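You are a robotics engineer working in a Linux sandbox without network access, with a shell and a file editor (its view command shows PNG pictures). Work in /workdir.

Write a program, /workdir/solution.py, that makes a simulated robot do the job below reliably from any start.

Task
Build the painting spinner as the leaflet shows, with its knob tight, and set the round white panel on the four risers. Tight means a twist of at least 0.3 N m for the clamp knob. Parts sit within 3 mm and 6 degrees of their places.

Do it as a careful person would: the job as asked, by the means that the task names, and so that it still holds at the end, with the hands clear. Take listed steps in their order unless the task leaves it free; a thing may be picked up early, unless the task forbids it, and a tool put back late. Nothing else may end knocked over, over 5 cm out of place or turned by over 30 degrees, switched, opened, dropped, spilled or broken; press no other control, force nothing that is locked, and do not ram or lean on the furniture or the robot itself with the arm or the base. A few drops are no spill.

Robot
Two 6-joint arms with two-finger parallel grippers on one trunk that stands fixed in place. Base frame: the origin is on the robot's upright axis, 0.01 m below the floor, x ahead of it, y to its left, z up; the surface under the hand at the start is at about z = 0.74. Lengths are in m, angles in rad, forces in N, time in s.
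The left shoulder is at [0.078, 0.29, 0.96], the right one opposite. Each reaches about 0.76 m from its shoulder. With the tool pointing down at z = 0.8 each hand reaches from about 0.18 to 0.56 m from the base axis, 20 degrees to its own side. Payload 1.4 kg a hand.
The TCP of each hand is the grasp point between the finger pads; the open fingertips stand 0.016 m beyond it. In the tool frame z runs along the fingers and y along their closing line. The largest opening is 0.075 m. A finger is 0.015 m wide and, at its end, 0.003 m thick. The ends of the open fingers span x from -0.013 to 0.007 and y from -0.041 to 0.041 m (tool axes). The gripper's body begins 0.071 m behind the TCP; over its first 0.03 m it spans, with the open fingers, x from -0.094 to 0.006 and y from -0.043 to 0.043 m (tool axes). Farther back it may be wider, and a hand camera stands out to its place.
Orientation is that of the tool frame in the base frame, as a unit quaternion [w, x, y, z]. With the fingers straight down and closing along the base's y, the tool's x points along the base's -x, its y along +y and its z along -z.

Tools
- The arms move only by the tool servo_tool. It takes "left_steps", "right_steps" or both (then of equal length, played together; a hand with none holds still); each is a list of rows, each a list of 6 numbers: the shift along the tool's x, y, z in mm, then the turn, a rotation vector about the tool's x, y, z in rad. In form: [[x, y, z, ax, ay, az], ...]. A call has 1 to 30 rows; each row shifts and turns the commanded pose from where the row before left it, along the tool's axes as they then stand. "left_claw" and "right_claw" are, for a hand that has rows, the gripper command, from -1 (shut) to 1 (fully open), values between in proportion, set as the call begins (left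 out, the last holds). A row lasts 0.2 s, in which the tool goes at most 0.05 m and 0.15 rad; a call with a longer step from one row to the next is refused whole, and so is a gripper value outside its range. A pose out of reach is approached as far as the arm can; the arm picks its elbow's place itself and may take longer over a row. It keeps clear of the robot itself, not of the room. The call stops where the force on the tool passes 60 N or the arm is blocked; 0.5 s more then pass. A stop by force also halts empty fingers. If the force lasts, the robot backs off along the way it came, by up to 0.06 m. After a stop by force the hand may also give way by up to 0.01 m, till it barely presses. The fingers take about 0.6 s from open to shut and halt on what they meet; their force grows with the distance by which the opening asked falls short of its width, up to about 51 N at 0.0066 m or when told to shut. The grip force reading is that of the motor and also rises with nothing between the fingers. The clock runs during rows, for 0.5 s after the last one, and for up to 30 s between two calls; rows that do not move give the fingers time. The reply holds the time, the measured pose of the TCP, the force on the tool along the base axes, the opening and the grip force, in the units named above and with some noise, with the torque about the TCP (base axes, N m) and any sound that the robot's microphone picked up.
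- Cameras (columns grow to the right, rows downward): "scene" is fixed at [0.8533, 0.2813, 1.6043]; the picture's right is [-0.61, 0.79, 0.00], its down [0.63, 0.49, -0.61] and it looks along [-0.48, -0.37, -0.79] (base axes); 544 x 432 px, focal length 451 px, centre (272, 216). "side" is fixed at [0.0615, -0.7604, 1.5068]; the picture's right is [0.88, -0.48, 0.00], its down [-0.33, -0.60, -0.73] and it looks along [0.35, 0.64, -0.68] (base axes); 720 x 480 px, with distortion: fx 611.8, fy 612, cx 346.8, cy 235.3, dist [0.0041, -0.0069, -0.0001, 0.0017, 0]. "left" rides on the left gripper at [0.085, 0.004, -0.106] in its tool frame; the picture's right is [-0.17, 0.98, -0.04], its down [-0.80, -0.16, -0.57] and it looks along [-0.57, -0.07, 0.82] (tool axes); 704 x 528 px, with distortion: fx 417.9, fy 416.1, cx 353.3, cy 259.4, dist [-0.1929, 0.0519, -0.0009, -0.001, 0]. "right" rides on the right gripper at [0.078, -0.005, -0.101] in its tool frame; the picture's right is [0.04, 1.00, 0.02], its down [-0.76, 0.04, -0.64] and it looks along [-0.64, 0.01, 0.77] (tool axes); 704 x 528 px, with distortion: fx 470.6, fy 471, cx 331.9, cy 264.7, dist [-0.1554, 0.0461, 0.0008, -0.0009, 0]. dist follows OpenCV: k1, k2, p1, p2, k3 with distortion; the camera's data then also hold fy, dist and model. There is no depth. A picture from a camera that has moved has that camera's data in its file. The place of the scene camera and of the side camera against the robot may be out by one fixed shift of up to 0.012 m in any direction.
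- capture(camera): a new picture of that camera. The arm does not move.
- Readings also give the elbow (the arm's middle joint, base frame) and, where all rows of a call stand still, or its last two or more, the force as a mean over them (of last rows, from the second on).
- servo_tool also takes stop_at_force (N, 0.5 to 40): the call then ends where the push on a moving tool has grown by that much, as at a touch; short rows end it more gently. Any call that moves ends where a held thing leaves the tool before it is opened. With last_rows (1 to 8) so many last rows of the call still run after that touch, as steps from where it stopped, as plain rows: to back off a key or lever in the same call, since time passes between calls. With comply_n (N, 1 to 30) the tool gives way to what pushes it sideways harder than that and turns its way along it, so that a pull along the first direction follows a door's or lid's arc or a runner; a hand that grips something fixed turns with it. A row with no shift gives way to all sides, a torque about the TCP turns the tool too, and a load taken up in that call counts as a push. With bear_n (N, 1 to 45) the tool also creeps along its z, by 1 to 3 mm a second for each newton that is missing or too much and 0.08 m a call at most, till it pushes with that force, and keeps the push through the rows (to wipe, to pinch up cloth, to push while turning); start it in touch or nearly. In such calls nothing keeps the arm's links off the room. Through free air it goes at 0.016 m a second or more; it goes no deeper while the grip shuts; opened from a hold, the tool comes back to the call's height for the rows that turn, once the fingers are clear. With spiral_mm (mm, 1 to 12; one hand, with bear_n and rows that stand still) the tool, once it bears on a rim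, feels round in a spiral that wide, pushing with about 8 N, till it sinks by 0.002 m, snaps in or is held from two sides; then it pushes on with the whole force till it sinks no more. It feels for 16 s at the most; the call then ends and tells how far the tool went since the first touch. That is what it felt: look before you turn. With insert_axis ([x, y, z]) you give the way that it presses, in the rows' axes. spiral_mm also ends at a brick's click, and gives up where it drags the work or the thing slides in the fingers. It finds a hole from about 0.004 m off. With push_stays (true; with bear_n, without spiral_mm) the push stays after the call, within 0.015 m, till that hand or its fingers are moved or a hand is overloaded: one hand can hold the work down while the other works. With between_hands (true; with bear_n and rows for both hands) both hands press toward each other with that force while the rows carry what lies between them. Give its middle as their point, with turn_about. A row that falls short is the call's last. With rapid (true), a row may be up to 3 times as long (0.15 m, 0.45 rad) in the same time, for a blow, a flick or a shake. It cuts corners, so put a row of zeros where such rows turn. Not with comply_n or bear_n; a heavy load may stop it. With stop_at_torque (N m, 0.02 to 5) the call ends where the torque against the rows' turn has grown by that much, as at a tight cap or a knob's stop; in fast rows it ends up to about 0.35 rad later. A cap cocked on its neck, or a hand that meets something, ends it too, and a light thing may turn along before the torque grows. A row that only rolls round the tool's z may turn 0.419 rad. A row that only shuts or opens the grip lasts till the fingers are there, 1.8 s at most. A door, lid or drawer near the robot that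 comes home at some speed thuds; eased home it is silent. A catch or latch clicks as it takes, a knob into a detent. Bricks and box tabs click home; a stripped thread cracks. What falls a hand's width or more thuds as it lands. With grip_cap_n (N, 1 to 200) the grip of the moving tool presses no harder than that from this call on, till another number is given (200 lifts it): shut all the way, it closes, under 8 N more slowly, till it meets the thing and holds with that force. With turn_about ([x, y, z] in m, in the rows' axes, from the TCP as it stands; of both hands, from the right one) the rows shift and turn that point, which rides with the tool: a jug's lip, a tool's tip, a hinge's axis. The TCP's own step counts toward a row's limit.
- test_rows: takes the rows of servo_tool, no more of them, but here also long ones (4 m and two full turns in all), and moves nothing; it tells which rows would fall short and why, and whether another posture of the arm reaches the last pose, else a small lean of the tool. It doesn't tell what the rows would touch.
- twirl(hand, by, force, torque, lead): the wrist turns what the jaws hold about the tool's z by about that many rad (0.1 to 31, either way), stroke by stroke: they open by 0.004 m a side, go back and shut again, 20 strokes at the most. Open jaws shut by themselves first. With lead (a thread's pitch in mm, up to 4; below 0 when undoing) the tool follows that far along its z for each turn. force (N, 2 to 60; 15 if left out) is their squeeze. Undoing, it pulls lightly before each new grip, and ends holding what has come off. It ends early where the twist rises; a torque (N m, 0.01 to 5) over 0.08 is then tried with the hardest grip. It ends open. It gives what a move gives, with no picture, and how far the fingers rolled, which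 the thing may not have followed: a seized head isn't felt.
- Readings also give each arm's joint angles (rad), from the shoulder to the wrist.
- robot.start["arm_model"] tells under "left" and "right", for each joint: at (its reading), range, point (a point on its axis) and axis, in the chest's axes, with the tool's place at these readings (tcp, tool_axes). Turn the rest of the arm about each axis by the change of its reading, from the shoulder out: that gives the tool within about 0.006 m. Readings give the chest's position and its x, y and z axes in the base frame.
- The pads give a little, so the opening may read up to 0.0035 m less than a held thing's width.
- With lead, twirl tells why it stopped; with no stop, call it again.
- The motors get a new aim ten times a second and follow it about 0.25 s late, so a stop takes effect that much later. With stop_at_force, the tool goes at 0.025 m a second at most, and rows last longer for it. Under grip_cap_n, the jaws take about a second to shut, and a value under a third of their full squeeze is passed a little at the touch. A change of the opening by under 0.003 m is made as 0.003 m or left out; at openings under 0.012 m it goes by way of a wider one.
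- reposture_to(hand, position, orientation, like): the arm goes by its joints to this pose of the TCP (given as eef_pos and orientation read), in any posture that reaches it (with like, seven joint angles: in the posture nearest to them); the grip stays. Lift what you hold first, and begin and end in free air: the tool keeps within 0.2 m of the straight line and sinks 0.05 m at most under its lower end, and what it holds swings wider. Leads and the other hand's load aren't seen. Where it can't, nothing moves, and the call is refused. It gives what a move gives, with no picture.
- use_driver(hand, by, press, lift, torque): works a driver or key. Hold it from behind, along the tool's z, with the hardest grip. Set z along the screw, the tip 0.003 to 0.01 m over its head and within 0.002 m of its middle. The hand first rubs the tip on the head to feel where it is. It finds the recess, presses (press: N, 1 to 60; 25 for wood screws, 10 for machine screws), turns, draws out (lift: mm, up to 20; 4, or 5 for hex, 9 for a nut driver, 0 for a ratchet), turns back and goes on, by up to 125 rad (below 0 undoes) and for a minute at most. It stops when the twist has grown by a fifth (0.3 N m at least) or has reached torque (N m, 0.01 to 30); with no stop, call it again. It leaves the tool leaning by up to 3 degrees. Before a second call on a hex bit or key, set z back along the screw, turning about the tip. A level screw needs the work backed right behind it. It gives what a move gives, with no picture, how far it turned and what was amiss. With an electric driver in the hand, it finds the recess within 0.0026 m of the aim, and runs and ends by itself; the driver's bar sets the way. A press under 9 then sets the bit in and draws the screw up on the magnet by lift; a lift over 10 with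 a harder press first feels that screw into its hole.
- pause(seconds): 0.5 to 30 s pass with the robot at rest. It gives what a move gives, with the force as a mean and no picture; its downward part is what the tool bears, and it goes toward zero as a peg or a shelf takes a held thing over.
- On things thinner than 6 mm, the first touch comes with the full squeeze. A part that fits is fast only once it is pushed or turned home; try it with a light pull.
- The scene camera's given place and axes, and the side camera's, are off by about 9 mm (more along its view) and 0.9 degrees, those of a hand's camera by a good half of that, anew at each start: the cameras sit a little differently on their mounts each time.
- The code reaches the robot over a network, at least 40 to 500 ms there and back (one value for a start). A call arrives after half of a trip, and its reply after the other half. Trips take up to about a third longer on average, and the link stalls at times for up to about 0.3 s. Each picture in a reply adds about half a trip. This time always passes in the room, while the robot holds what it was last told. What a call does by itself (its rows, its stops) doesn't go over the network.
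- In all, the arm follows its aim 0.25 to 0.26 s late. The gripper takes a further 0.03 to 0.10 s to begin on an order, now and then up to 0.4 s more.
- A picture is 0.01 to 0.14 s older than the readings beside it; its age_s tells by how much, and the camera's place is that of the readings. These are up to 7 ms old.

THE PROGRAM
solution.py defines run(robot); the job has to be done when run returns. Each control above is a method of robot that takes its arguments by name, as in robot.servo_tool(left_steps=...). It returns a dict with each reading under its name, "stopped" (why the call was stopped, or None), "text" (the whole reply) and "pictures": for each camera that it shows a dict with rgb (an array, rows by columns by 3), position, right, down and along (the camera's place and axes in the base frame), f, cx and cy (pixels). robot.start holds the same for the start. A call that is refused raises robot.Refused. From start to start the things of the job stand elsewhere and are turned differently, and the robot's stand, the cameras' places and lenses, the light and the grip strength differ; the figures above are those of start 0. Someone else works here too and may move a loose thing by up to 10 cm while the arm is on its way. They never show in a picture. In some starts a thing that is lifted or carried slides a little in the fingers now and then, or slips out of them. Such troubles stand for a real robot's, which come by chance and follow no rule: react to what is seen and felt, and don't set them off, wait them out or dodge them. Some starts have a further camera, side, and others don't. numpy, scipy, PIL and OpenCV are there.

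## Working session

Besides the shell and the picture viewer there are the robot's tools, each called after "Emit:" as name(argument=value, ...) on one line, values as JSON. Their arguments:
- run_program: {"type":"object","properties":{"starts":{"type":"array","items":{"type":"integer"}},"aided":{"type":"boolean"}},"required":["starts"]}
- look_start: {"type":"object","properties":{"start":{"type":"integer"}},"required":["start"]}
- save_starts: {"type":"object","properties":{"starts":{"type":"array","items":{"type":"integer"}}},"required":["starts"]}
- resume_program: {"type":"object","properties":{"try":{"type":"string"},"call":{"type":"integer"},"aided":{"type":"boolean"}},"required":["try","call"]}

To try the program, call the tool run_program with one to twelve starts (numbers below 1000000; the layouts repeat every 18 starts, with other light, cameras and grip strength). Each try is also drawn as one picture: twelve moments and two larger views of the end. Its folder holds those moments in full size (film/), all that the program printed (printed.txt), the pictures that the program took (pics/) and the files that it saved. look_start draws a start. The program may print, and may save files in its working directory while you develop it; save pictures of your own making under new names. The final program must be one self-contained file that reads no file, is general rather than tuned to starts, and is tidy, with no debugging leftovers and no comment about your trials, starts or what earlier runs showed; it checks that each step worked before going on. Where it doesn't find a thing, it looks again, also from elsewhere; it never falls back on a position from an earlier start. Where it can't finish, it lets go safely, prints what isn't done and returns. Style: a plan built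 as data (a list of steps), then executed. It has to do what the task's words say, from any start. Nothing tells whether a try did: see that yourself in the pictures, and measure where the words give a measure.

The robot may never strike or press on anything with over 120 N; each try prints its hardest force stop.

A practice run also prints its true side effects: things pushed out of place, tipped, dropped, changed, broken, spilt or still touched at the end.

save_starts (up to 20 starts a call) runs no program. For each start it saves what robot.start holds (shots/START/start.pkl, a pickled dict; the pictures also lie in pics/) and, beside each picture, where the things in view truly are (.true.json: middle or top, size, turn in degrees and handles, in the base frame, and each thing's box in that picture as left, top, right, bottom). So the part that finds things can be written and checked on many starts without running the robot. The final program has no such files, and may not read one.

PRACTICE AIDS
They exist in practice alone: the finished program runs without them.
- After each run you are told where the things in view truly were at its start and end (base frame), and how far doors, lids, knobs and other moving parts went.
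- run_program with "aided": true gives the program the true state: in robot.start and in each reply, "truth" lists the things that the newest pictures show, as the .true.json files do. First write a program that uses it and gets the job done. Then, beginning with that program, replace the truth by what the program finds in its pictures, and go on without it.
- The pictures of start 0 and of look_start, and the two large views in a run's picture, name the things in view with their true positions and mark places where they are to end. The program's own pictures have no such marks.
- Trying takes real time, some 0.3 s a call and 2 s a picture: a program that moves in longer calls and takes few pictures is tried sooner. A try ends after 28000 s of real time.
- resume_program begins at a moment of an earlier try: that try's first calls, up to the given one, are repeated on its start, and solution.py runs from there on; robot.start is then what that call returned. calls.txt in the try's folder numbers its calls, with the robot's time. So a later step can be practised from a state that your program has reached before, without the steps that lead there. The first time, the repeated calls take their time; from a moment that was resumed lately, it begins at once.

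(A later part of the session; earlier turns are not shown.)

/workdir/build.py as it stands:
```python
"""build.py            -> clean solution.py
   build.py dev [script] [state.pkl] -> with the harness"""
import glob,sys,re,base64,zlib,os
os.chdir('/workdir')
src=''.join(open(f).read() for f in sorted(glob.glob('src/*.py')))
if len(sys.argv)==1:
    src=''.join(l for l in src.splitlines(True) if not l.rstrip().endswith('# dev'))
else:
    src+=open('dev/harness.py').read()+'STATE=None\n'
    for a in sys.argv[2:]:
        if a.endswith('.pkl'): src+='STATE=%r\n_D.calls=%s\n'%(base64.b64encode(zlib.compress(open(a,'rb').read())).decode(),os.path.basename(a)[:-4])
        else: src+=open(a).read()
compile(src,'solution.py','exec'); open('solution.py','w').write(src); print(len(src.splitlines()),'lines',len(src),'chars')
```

```bash
cd /workdir; W=170 dev/tr 041_start173 0 9999 "tie\|CHECKP\| foot \|rotor"
```

```text
332 restored [0. 0. -.2 0. 0. 0.]
332 restored [-.2 0. -.2 0 0. 0.]
345 fit#1 fallen spinner arm sc .44 n826 [502.3 -83.9 857.] tilt 145.4
345 fetch spinner arm plan_detour 4.53
345 take spinner arm right 4.53 lean 5.58 40.00
349 fit#2 confirm spinner arm sc .39 n256 [502.5 -85. 857.] tilt 145.7 [.21 -1.08 .01] [.39]
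354 gripped 22.10 22.80 [-.25 .83 -.17 0. 0 0.]
356 fit#3 held spinner arm sc .34 n170 [504.1 -84.7 881.3] tilt 146.0 [-1.02 -.03 .05 .34 -.23 .32]
361 fit#4 held spinner arm sc .47 n529 [494.5 -84.5 880.4] tilt 178.7 [-.93 -.23 -.68 .49 -.43 -.41]
361 lined [-.45 -2.28 36.37] ar(492 -82 877 y-19 t178) fo(492 -80 780 y-90 t0) hu(492 -80 827 y71 t0)
367 hover [-.57 -.52 19.58] 16.15 ar(491 -79 860 y-19 t180) fo(492 -80 780 y-90 t0)
368 sink 17.75 0 [.85 -.03 18.29] [-2.5 -1. -.5]
369 sink 15.75 0 [.58 .16 15.48] [-.7 0. 1.1]
370 sink 13.75 0 [1.49 .15 14.17] [.9 .5 1.2]
371 sink 11.75 0 [1.32 .35 12.68] [0. -.8 .8]
372 sink 9.75 0 [1.61 .05 12.37] [-2. -.3 3.6]
372 blocked [1.61 .05 12.37] ar(494 -79 853 y-19 t180) fo(492 -80 780 y-90 t0)
373 wiggled [2.72 -.73 12.16] [-1.3 1.3 4.4] ar(494 -79 854 y-19 t179) fo(492 -80 780 y-90 t0)
376 fit#5 held spinner arm sc .47 n527 [496.1 -81.3 878.4] tilt 179.6 [.07 .06 -.11 -.01 .02 -.14]
376 lined [1.02 1.45 34.29] ar(493 -79 875 y-19 t180) fo(492 -80 780 y-90 t0) hu(492 -80 827 y72 t0)
380 hover [.49 .14 21.38] 16.15 ar(493 -80 863 y-18 t180) fo(492 -80 780 y-90 t0)
381 sink 19.01 0 [.21 -.07 19.28] [-1.1 .3 -.1]
382 sink 17.01 0 [-.16 -.57 15.99] [-.4 .1 .2]
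383 sink 15.01 0 [-.75 -.38 14.59] [.2 .2 -.2]
384 sink 13.01 0 [.17 -.59 12.78] [-.4 .8 -1.2]
385 sink 11.01 0 [-.01 -.3 10.38] [.2 1. -.8]
386 sink 9.01 0 [.41 -.31 8.48] [-.8 -.4 -.2]
387 sink 7.01 0 [.42 -.42 6.77] [-.2 -.2 1.]
388 sink 5.01 0 [.93 -.63 5.37] [-1. .9 2.1]
389 sink 3.01 0 [.94 -.33 4.64] [-2.2 .6 4.6]
394 hopped (0, 4) [1.55 .16 4.63] [-2. .8 5.] ar(494 -79 847 y-18 t179) fo(492 -80 780 y-90 t0)
399 hopped (0, -4) [.25 .63 1.66] [-.5 -1.2 -.3] ar(494 -80 843 y-17 t179) fo(492 -80 780 y-90 t0)
400 sink 2.00 0 [-.13 .42 .57] [.5 -.6 -.3]
401 sink -.00 0 [-.32 .12 -.73] [-.4 -.7 1.2]
403 fit#6 held spinner arm sc .45 n481 [495.6 -83. 843.8] tilt 179.6 [.05 -.1 -.01 .1 -.02 -.11]
403 lined [.76 -.42 -.22] ar(493 -80 840 y-17 t179) fo(492 -80 780 y-90 t0) hu(492 -80 827 y73 t0)
403 meshed? [.76 -.42 -.22 .34 .09 -.12] ar(493 -80 840 y-17 t179)
407 fit#7 seated spinner arm sc .54 n594 [495.3 -83.2 843.9] tilt 179.8 [.12 -.07 -.16 -.19 .04 -0.] ['ar(493 -80 840 y-17 t180)']
```

```bash
cd /workdir && mkdir -p hist/042 && cp src/*.py hist/042/ && python build.py && grep -n "trace\|# dev\|_D\.\|true_of\|truth\|STATE\|open(\"\|pickle" solution.py | head; python -m pyflakes solution.py 2>&1 | head; cat src/10_base.py src/20_kin.py
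```

```text
2569 lines 128960 chars
python3.13: No module named pyflakes
"""Builds the painting spinner with two arms, guided by the cameras on the hands.

Lengths are in mm and angles in rad; a pose is a 4 x 4 matrix in the base frame.
"""
from collections import namedtuple
from contextlib import suppress
from dataclasses import dataclass, replace
from functools import cache
from itertools import product

import cv2
import numpy as np
from scipy.spatial import ConvexHull
from scipy.spatial.transform import Rotation

X, Y, Z = np.eye(3)
DEG = np.pi / 180
norm = np.linalg.norm


class Trouble(Exception):
    """A step did not work out."""


class NoWay(Trouble):
    """An arm can't get somewhere, and hasn't moved."""


# ---------------------------------------------------------------- poses

def pose(shift=(0, 0, 0), turn=(0, 0, 0)):
    """Pose (or stack of poses) from a shift and a rotation vector."""
    shift, turn = np.broadcast_arrays(np.asarray(shift, float), np.asarray(turn, float))
    out = np.zeros(shift.shape[:-1] + (4, 4))
    rotation = Rotation.from_rotvec(turn.reshape(-1, 3).copy()).as_matrix()
    out[..., :3, :3] = rotation.reshape(turn.shape + (3,))
    out[..., :3, 3] = shift
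    out[..., 3, 3] = 1
    return out


def twist(six):
    return pose(six[..., :3], six[..., 3:])


def untwist(at):
    turn = Rotation.from_matrix(at[..., :3, :3].reshape(-1, 3, 3)).as_rotvec()
    return np.concatenate([at[..., :3, 3], turn.reshape(at.shape[:-2] + (3,))], -1)


def inverse(at):
    return np.linalg.inv(at)


def carry(at, points):
    """Points (n x 3) moved by a pose, or by each of a stack of poses."""
    return points @ np.swapaxes(at[..., :3, :3], -1, -2) + at[..., None, :3, 3]


def place(at):
    return at[..., :3, 3]


def about(point, turn):
    """The pose that turns the world about a point."""
    return pose(point, turn) @ pose(-np.asarray(point))


def raised(at, by):
    return pose(np.multiply.outer(by, Z)) @ at


def backed(tool, by):
    return tool @ pose(np.multiply.outer(by, -Z))


def nudged(at, six):
    """A pose shifted, and turned about its own origin, in the world's axes."""
    return pose(place(at) + six[..., :3], six[..., 3:]) @ pose(-place(at)) @ at


def gap(goal, at):
    """The nudge that takes a pose to a goal."""
    return np.concatenate([place(goal) - place(at), untwist(goal @ inverse(at))[..., 3:]], -1)


def unit(v):
    return v / np.maximum(norm(v, axis=-1, keepdims=True), 1e-12)


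def dot(a, b):
    return (a * b).sum(-1)


def wrap(angle, period=2 * np.pi):
    return (angle + period / 2) % period - period / 2


def heading(v):
    return np.arctan2(v[..., 1], v[..., 0])


def level(angle):
    """Level unit vector with this heading."""
    return np.stack([np.cos(angle), np.sin(angle), np.zeros_like(angle, float)], -1)


def tilt(at):
    return np.arccos(np.clip(at[..., 2, 2], -1, 1))


def grid(*axes):
    return np.stack(np.meshgrid(*axes, indexing="ij"), -1).reshape(-1, len(axes)).astype(float)


def span(reach, step):
    """Evenly spaced values from -reach to reach, zero among them."""
    count = int(round(reach / step))
    return np.arange(-count, count + 1) * step


def level_shifts(reach, step):
    return grid(span(reach, step), span(reach, step), [0])


def cheapest(costs, extra, limit=40):
    """Index and total of the cheapest entry, where each has an extra cost that is dear to work out."""
    best, least = None, np.inf
    for flat in np.argsort(costs, axis=None)[:limit]:
        index = np.unravel_index(flat, costs.shape)
        if costs[index] >= least - .2:
            break
        total = costs[index] + extra(*index)
        if total < least:
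            best, least = index, total
    return best, least



# ---------------------------------------------------------------- kinematics

class Kinematics:
    """An arm's geometry, and the errors by which its hand is not where the motors say."""

    # Expected size of the errors: joint zeros, joint sag, place of the arm, place of the hand.
    ERROR_SIZE = np.r_[np.array([1, 1.5, 1.5, 3, 2.5, 2]) * DEG,
                       np.array([.001, .1, .15, .6, .6, .3]) * DEG,
                       [8] * 3, [.4 * DEG] * 3, [1] * 3, [.4 * DEG] * 3]
    LINK_WEIGHTS = np.array([0, 14, 10, 8, 0, 10])
    STIFFNESS = np.array([8, 8, 8, 1, 1, 1])  # of the joints, against each other

    def __init__(self, start, side):
        model = start["arm_model"][side]
        chest = pose(np.array(start["chest position"]) * 1000)
        chest[:3, :3] = np.array(start["chest axes"]).T
        real = np.ptp(model["range"], axis=1) > 0
        self.zero = np.array(model["at"])[real]
        self.limits = np.array(model["range"])[real]
        self.points = carry(chest, np.array(model["point"])[real] * 1000)
        self.axes = unit(np.array(model["axis"])[real] @ chest[:3, :3].T)
        tool = pose(np.array(model["tcp"]) * 1000)
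        tool[:3, :3] = np.array(model["tool_axes"]).T
        self.tool = twist(untwist(chest @ tool))
        self.root, shoulder, elbow, wrist = self.points[:4]
        knuckle = self.points[5] + self.axes[5] * dot(self.points[4] - self.points[5], self.axes[5])
        self.knuckle = carry(inverse(self.tool), knuckle[None])
        self.shoulder = norm((shoulder - self.root)[:2]), shoulder[2]
        self.lengths = norm(elbow - shoulder), norm(wrist - elbow), norm(knuckle - wrist)
        across = np.cross(Z, level(heading(knuckle - self.root)))
        along = self.tool[:3, 2]
        self.signs = np.sign(dot(self.axes, np.array(
            [Z, across, across, across, np.cross(along, across), along])))
        self.zero_angles = self.angles(self.tool)
        self.errors = np.zeros(len(self.ERROR_SIZE))

    def angles(self, at):
        """Heading, shoulder, elbow, wrist pitch, sideways lean and roll for a tool pose."""
        upper, fore, stub = self.lengths
        knuckle = carry(at, self.knuckle)[..., 0, :]
        along = at[..., :3, 2]
        azimuth = heading(knuckle - self.root)
        out = level(azimuth)
        across = np.cross(Z, out)
        pitch = np.pi - np.arctan2(dot(along, out), -along[..., 2])
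        far = dot(knuckle - self.root, out) - self.shoulder[0] - stub * np.sin(pitch)
        high = knuckle[..., 2] - self.shoulder[1] - stub * np.cos(pitch)
        cosine = (far ** 2 + high ** 2 - upper ** 2 - fore ** 2) / (2 * upper * fore)
        elbow = np.arccos(np.clip(cosine, -1, 1))
        shoulder = np.arctan2(far, high) - np.arctan2(fore * np.sin(elbow), upper + fore * np.cos(elbow))
        hinge = unit(np.cross(along, across))
        roll = np.arctan2(dot(at[..., :3, 1], hinge), -dot(at[..., :3, 0], hinge))
        lean = np.arcsin(np.clip(dot(along, across), -1, 1))
        return np.stack([azimuth, shoulder, elbow, pitch - shoulder - elbow, lean, roll], -1)

    def joints(self, at):
        return self.zero + self.signs * (self.angles(at) - self.zero_angles)

    def slack(self, q):
        """How far the joints are from their ends and the elbow from being straight."""
        bend = self.signs[2] * (q[..., 2] - self.zero[2]) + self.zero_angles[2]
        ends = np.minimum(q - self.limits[:, 0], self.limits[:, 1] - q).min(-1)
        return np.minimum(ends, (bend - .2) / 2)

    def chain(self, q):
        """Tool pose, and each joint's point and axis."""
        total, points, axes = np.broadcast_to(np.eye(4), q.shape[:-1] + (4, 4)), [], []
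        turns = about(self.points, self.axes * (q - self.zero)[..., None])
        for i in range(6):
            points.append(carry(total, self.points[i:i + 1])[..., 0, :])
            axes.append(total[..., :3, :3] @ self.axes[i])
            total = total @ turns[..., i, :, :]
        return total @ self.tool, np.stack(points, -2), np.stack(axes, -2)

    def forward(self, q):
        return self.chain(q)[0]

    def pressing(self, at, depth):
        """The pose, lower by some depth, to aim at so that the soft arm pushes straight down at the given one."""
        tool, points, axes = self.chain(self.joints(at))
        slopes = np.concatenate([np.cross(axes, place(tool)[..., None, :] - points), axes], -1)
        give = (slopes * (slopes[..., 2] / self.STIFFNESS)[..., None]).sum(-2)
        return nudged(at, -depth * give / give[..., 2:3])

    def truly(self, read, errors=None):
        """Where the hand is when the motors read this pose."""
        errors = self.errors if errors is None else errors
        q = self.joints(read)
        tool, points, axes = self.chain(q)
        ends = np.concatenate([points[..., 1:, :], place(tool)[..., None, :]], -2)
        levers = ((points + ends) / 2)[..., None, :, :] - points[..., :, None, :]
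        loads = np.triu(np.ones((6, 6))) * self.LINK_WEIGHTS / 1000
        torques = dot(np.cross((levers * loads[..., None]).sum(-2), -Z), axes)
        bent = self.forward(q + errors[..., :6] + errors[..., 6:12] * torques)
        return (pose(self.root) @ twist(errors[..., 12:18]) @ pose(-self.root)
                @ bent @ inverse(tool) @ read @ twist(errors[..., 18:]))

    def reading_for(self, true):
        """What the motors have to read for the hand to be at this pose."""
        read = true
        for _ in range(3):
            read = read @ inverse(self.truly(read)) @ true
        return read
```

```bash
cd /workdir && cat src/60_bench.py
```

```text
# ---------------------------------------------------------------- the bench

# First looks: a point on the board, the camera's distance, and the tool's yaw and pitch.
SURVEY = {
    "right": ((-20, 0, 380, 0, 0), (-20, -120, 330, 50, -10), (0, -320, 400, 40, 0), (0, -280, 350, 0, 0),
              (-20, -60, 300, -50, 10), (0, 0, 300, 0, 20), (0, 40, 280, 40, -10), (0, 160, 320, -20, 0),
              (0, 0, 280, -20, -20)),
    "left": ((-20, 100, 400, 0, 0), (0, 60, 320, -40, 10), (0, 120, 320, 50, 10), (0, 0, 330, 0, 20),
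             (-110, 220, 300, 0, -10), (90, 250, 300, 0, -10), (90, 420, 300, -40, -10), (-110, 420, 300, -60, -10),
             (30, 480, 340, -80, -10), (-40, 470, 340, 0, -10)),
}


class Bench:
    """Where everything is, and how to move and look about among it."""

    TRUNK = trunk_shape()
    HAND_WOBBLE = leeway(.5, .15)  # what the arms' error model leaves unexplained
    BOARD_DOUBT = np.array([60, 60, 20, 1e-5, 1e-5, .2, .05])  # of its pose and the kit's scale

    def __init__(self, robot):
        self.robot = robot
        self.arms = [Arm(robot, side) for side in ("right", "left")]
        self.parts, self.sightings = [], []
        self.surveyed = False
        self.put_board(pose((480, -120, 750)), .96)

    def put_board(self, at, scale):
        """Note the board's pose. The foot may slide, so it is a landmark only in the survey."""
        self.board, self.scale = at, scale
        self.board_shape = self.landmarks = board_shape().finished(scale)
        self.room_shape = room_shape(scale, clutter=0 if self.surveyed else 110)
        if not self.surveyed:
            self.landmarks = board_shape().join(foot_shape(), np.eye(4)).finished(scale)

    def on_board(self, point):
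        return carry(self.board, self.scale * np.array([point], float))[0]

    def other(self, arm):
        return self.arms[arm is self.arms[0]]

    def things(self, without=()):
        """Shape and pose of the board and of the parts that lie about."""
        held = [arm.load for arm in self.arms]
        return [(self.board_shape, self.board)] + [
            (part.shape, part.at) for part in self.parts
            if not part.lost and part not in held and part not in without]

    def in_sight(self, without=()):
        """Shape and pose of all that may hide a thing from a camera, the hands apart."""
        return self.things(without) + [
            (arm.load.shape, arm.load_at) for arm in self.arms if arm.load and arm.load not in without]

    # ---- moving

    def room_for(self, shape, poses, without=()):
        things = self.things(without) + [(self.room_shape, self.board)]
        return np.min([shape.apart(poses, *thing) for thing in things], axis=0)

    def room_at(self, arm, tools, opening=None, without=()):
        """The gap round the hand and the wrist at these tool poses."""
        hand, read = arm.hand(opening), arm.reading(tools)
        wrist = carry(tools @ inverse(read), arm.bones(arm.joints(read))[:, -3:])
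        gaps = [shape.distance(carry(inverse(at), wrist)).min(1) - 42
                for shape, at in self.things() + [(self.room_shape, self.board)]]
        return np.min(gaps + [self.room_for(hand, tools, without), hand.apart(read, self.TRUNK, np.eye(4))], axis=0)

    def room_between(self, arm, q, shapes, other_at=None):
        """The gap to the other arm, for these joint angles and what the arm carries there."""
        other = self.other(arm)
        other_at = other.at if other_at is None else other_at
        own, theirs = arm.bones(q), other.bones(other.joints(other.reading(other_at)))
        gaps = [norm(own[:, :, None] - theirs, axis=3).min((1, 2)) - 110,
                other.hand().distance(carry(inverse(other_at), own)).min(1) - 60]
        for shape, poses in shapes:
            gaps.append(shape.apart(poses, other.hand(), other_at, 50.) - 10)
            gaps.append(shape.distance(carry(inverse(poses), theirs)).min(1) - 60)
            if other.load:
                gaps.append(shape.apart(poses, other.load.shape, other_at @ inverse(other.grip)))
        return np.min(gaps, axis=0)

    def room_along(self, arm, start, goal):
        """The gap round the arm and its load on the way between two postures."""
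        q = np.linspace(start, goal, 3 + int(np.abs((goal - start) * [30, 30, 25, 15, 15, 9]).max()))
        tools = nudged(arm.truly(arm.forward(q)), arm.trim)
        shapes = [(arm.hand(), tools)]
        if arm.load:
            shapes.append((arm.load.shape, tools @ inverse(arm.grip)))
        gaps = [self.room_at(arm, tools), self.room_between(arm, q, shapes)]
        return np.min(gaps + [self.room_for(*shape) for shape in shapes[1:]], axis=0)

    def retreats(self, arm, read, sideways):
        """Chains of postures that lead up and away from a reading, at once or after a step to the side."""
        q, inward = arm.joints(read), -level(heading(place(read) - arm.root))
        shifts = np.array([[up * Z + back * inward] for up, back in ((50, 0), (60, 50), (120, 30), (150, 110))])
        reared = q - np.outer((10 * DEG, 22 * DEG), arm.signs[1] * np.eye(6)[1])
        tucked = np.r_[q[0], self.parked(arm)[1:5], q[5]]
        ways = list(arm.joints(pose(shifts) @ read))
        for far, direction in product((35, 70), level(np.arange(8) * 45 * DEG)) if sideways else ():
            ways.append(arm.joints(pose(far * direction + np.outer((5, 60, 110), Z)) @ read))
        ways = [way for way in ways if arm.slack(way).min() > .03]
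        return [[q, *way] for way in ([], *ways, *reared[:, None], [tucked])]

    def parked(self, arm):
        yaw = np.sign(arm.root[1]) * 10 * DEG
        return arm.joints(pose(arm.root + 250 * level(yaw) + 70 * Z) @ pointing(yaw, 10 * DEG))

    def route(self, arm, read):
        """The shortest chain of postures to a reading that keeps well clear, or at least clear."""
        known = {}

        def is_clear(chain):
            for a, b in zip(chain, chain[1:]):
                if (*a, *b) not in known:
                    known[(*a, *b)] = self.room_along(arm, a, b)
                gaps = known[(*a, *b)]
                needed, rise = margin, (1 if sideways else 4) * np.arange(len(gaps)) - 2
                if np.array_equal(a, starts[0][0]):
                    needed = np.minimum(needed, gaps[0] + rise)
                if np.array_equal(b, ends[0][0]):
                    needed = np.minimum(needed, gaps[-1] + rise[::-1])
                if (gaps < needed).any():
                    return False
            return True

        for margin, sideways in ((22, False), (12, False), (5, False), (14, True), (5, True)):
            starts, ends = self.retreats(arm, arm.aim, sideways), self.retreats(arm, read, sideways)
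            pairs = [(out, back[::-1]) for out, back in product(starts, ends) if arm.slack(back[0]) > 0]
            pairs.sort(key=lambda pair: np.sqrt(norm(np.diff(pair[0] + pair[1], axis=0), axis=1)).sum())
            for out, back in pairs:
                if is_clear(out) and is_clear(back) and is_clear([out[-1], back[0]]):
                    return out[1:] + back
        raise NoWay(f"the {arm.side} arm has no clear way")

    def travel(self, arm, goal):
        """Bring the tool to a pose, round whatever is in the way."""
        for q in self.route(arm, arm.reading(goal)):
            arm.swing(q)
        arm.allow_for_lag()

    def park(self, arm):
        goal = arm.truly(arm.forward(self.parked(arm)))
        if norm(place(goal) - place(arm.at)) > 20:
            self.travel(arm, goal)

    # ---- looking

    def face(self, arm, point, distance, yaw=0, pitch=0, drawback=lambda tool: 0):
        """Turn a camera to a point, as nearly as wished as there is reach and room; yaw and pitch are in degrees."""
        choices = grid(span(80, 20) * DEG, np.arange(-30, 41, 10) * DEG, distance * np.array([1, 1.2, 1.5, 2]))
        sight = unit(FINGER[2] + 8 * X - place(arm.lens))
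        tools = (pose(point) @ pointing(heading(point - arm.root) + choices[:, 0], choices[:, 1])
                 @ pose(-place(arm.lens) - choices[:, 2:] * sight))
        costs = 3 * norm((choices - [yaw * DEG, pitch * DEG, distance]) * [1, 2, 1.5 / distance], axis=1)
        q = arm.joints(arm.reading(tools))
        costs[arm.slack(q) < .08] = np.inf
        extra = cache(lambda i: drawback(tools[i]) if self.room_along(arm, q[i], q[i]).min() >= 22 else np.inf)
        for _ in range(6):
            index, _ = cheapest(costs, extra, len(q))
            if index:
                with suppress(NoWay):
                    return self.travel(arm, tools[index])
                costs[index] = np.inf
        raise NoWay(f"the {arm.side} arm can't get a view")

    def look_at(self, arm, point, *how):
        self.face(arm, point, *how)
        return self.look(arm)

    def look(self, arm, at_load=False):
        """Take a picture, and learn from the board in it where the hand truly is."""
        view = arm.picture()
        arm.trim = np.zeros(6)
        view.at = arm.at @ arm.lens
        for each in self.arms:
            view.mask(each.hand(), each.at)
            if each.load and not at_load:
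                view.mask(each.load.shape, each.load_at)
        view.arm, view.read = arm, arm.read
        self.register(view)
        return view

    def fit_board(self, view, sway, others):
        """The board's pose in a picture, sought the more widely the less the arm is known and the worse it fits."""
        known = sum(sighting[0] is view.arm for sighting in self.sightings) >= 5
        freedom = sway @ leeway(3, .9) if known else sway @ leeway(12, 4) if self.sightings else leeway(22, [3, 3, 7])
        fits = [fit([view], self.landmarks, self.board, freedom, (*wide, 4, 3, 2, 1.5), others)
                for wide in ((), (14, 10, 7))]
        if not known or max(found.score for found in fits) < .45:
            guess = spot_board(view, self.board, self.scale, freedom)
            expected = self.board if known else guess
            fits.append(fit([view], self.landmarks, guess, freedom, (6, 4, 3, 2, 1.5), others, expected))
        return max(fits, key=lambda each: each.score - .02 * norm(np.linalg.solve(freedom, gap(each.at, self.board))))

    def register(self, view):
        """Fit the board to a picture, and let that correct the arm's errors."""
        arm, others = view.arm, self.things()[1:]
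        tool = view.at @ inverse(arm.lens)
        if arm.load:
            others.append((arm.load.shape, tool @ inverse(arm.grip)))
        found = self.fit_board(view, lever(tool, self.board), others)
        trim = np.zeros(6)
        if found.score > .4 and found.count > 30:
            certainty, wobble = found.certainty / 4, lever(tool, self.board) @ self.HAND_WOBBLE
            weight = np.linalg.solve(np.eye(6) + certainty @ wobble @ wobble.T, certainty)
            seen = untwist(inverse(view.at) @ found.at) / np.r_[[self.scale] * 3, 1, 1, 1]
            self.sightings.append((arm, view.read, seen, np.linalg.cholesky(weight + 1e-6 * np.eye(6))))
            self.calibrate()
            shown = arm.truly(view.read) @ arm.lens @ pose(seen[:3] * self.scale, seen[3:])
            trim = self.HAND_WOBBLE @ wobble.T @ weight @ gap(self.board, shown)
        arm.trim = trim
        view.at = nudged(arm.truly(view.read), trim) @ arm.lens
        trace_view(self, view, found, gap(view.at @ inverse(arm.lens), tool))  # dev

    def calibrate(self):
        """Find the arms' errors, the board's pose and the kit's scale that explain all sightings."""
        count = len(Arm.ERROR_SIZE)
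        sizes = np.r_[Arm.ERROR_SIZE, Arm.ERROR_SIZE, self.BOARD_DOUBT * (1e-4 if self.surveyed else 1)]
        values = np.r_[self.arms[0].errors, self.arms[1].errors, np.zeros(7)] / sizes
        for rounds in range(3):
            trials = (values + np.vstack([0 * values, 1e-3 * np.eye(len(values))]))[:, None] * sizes
            boards, scales, misses = nudged(self.board, trials[..., -7:-1]), self.scale + trials[..., -1:], []
            for index, arm in enumerate(self.arms):
                own = [sighting[1:] for sighting in self.sightings if sighting[0] is arm]
                if own:
                    read, seen, root = map(np.array, zip(*own))
                    shown = (arm.truly(read, trials[..., index * count:(index + 1) * count])
                             @ arm.lens @ pose(seen[:, :3] * scales, seen[:, 3:]))
                    misses.append(np.einsum("tni,nij->tnj", gap(boards, shown), root))
            misses = np.concatenate(misses, 1)
            if rounds:
                misses /= np.sqrt(1 + dot(misses[0], misses[0]) / 25)[:, None]
            misses = misses.reshape(len(trials), -1)
            slopes = (misses[1:] - misses[0]) / 1e-3
            values = values - np.linalg.solve(slopes @ slopes.T + np.eye(len(values)), slopes @ misses[0] + values)
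        self.arms[0].errors, self.arms[1].errors, change = np.split(values * sizes, [count, 2 * count])
        self.put_board(nudged(self.board, change[:6]), self.scale + change[6])

    def find_board(self):
        """Place the board roughly by its blue foot, in the first pictures or in further ones."""
        views = [View(picture) for picture in self.robot.start["pictures"].values()]
        for arm in self.arms:
            self.park(arm)
        for inward in (15, 35, 55, 0):
            spot, merit = spot_foot(views, place(self.board)[2])
            if merit > 1.4:
                return self.put_board(pose(spot), self.scale)
            for arm in self.arms:
                q = self.parked(arm)
                arm.swing(q - np.sign(arm.root[1]) * inward * DEG * np.eye(6)[0])
                views.append(arm.picture())
                arm.swing(q)
        raise Trouble("the spinner's foot is not to be seen")

    def look_round(self):
        """Pictures of the whole table from many sides."""
        views = []
        for arm in self.arms:
            self.park(self.other(arm))
            for x, y, *how in SURVEY[arm.side]:
                views.append(self.look_at(arm, self.on_board((x, y, 0)), *how))
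        return views

    def nearer_arm(self, point):
        return min(self.arms, key=lambda arm: norm(point - arm.root) + 1000 * (arm.load is not None))

    def look_from_sides(self, point, distance, pitch=0):
        """Pictures of a point from three sides."""
        arm = self.nearer_arm(point)
        self.park(self.other(arm))
        arm.open(FULL_OPENING)
        return [self.look_at(arm, point, distance, yaw, pitch) for yaw in (-40, 0, 40)]

    def survey(self):
        """Look over the table, and calibrate the arms by that."""
        self.find_board()
        views = self.look_round()
        for view in views:
            self.sightings = [sighting for sighting in self.sightings if sighting[1] is not view.read]
            view.at = view.arm.truly(view.read) @ view.arm.lens
            self.register(view)
        for arm in self.arms:
            arm.trim = np.zeros(6)
            if sum(sighting[0] is arm for sighting in self.sightings) < 5:
                raise Trouble(f"the {arm.side} camera doesn't make out the board")
        self.surveyed = True
        self.put_board(self.board, self.scale)
        return views
```

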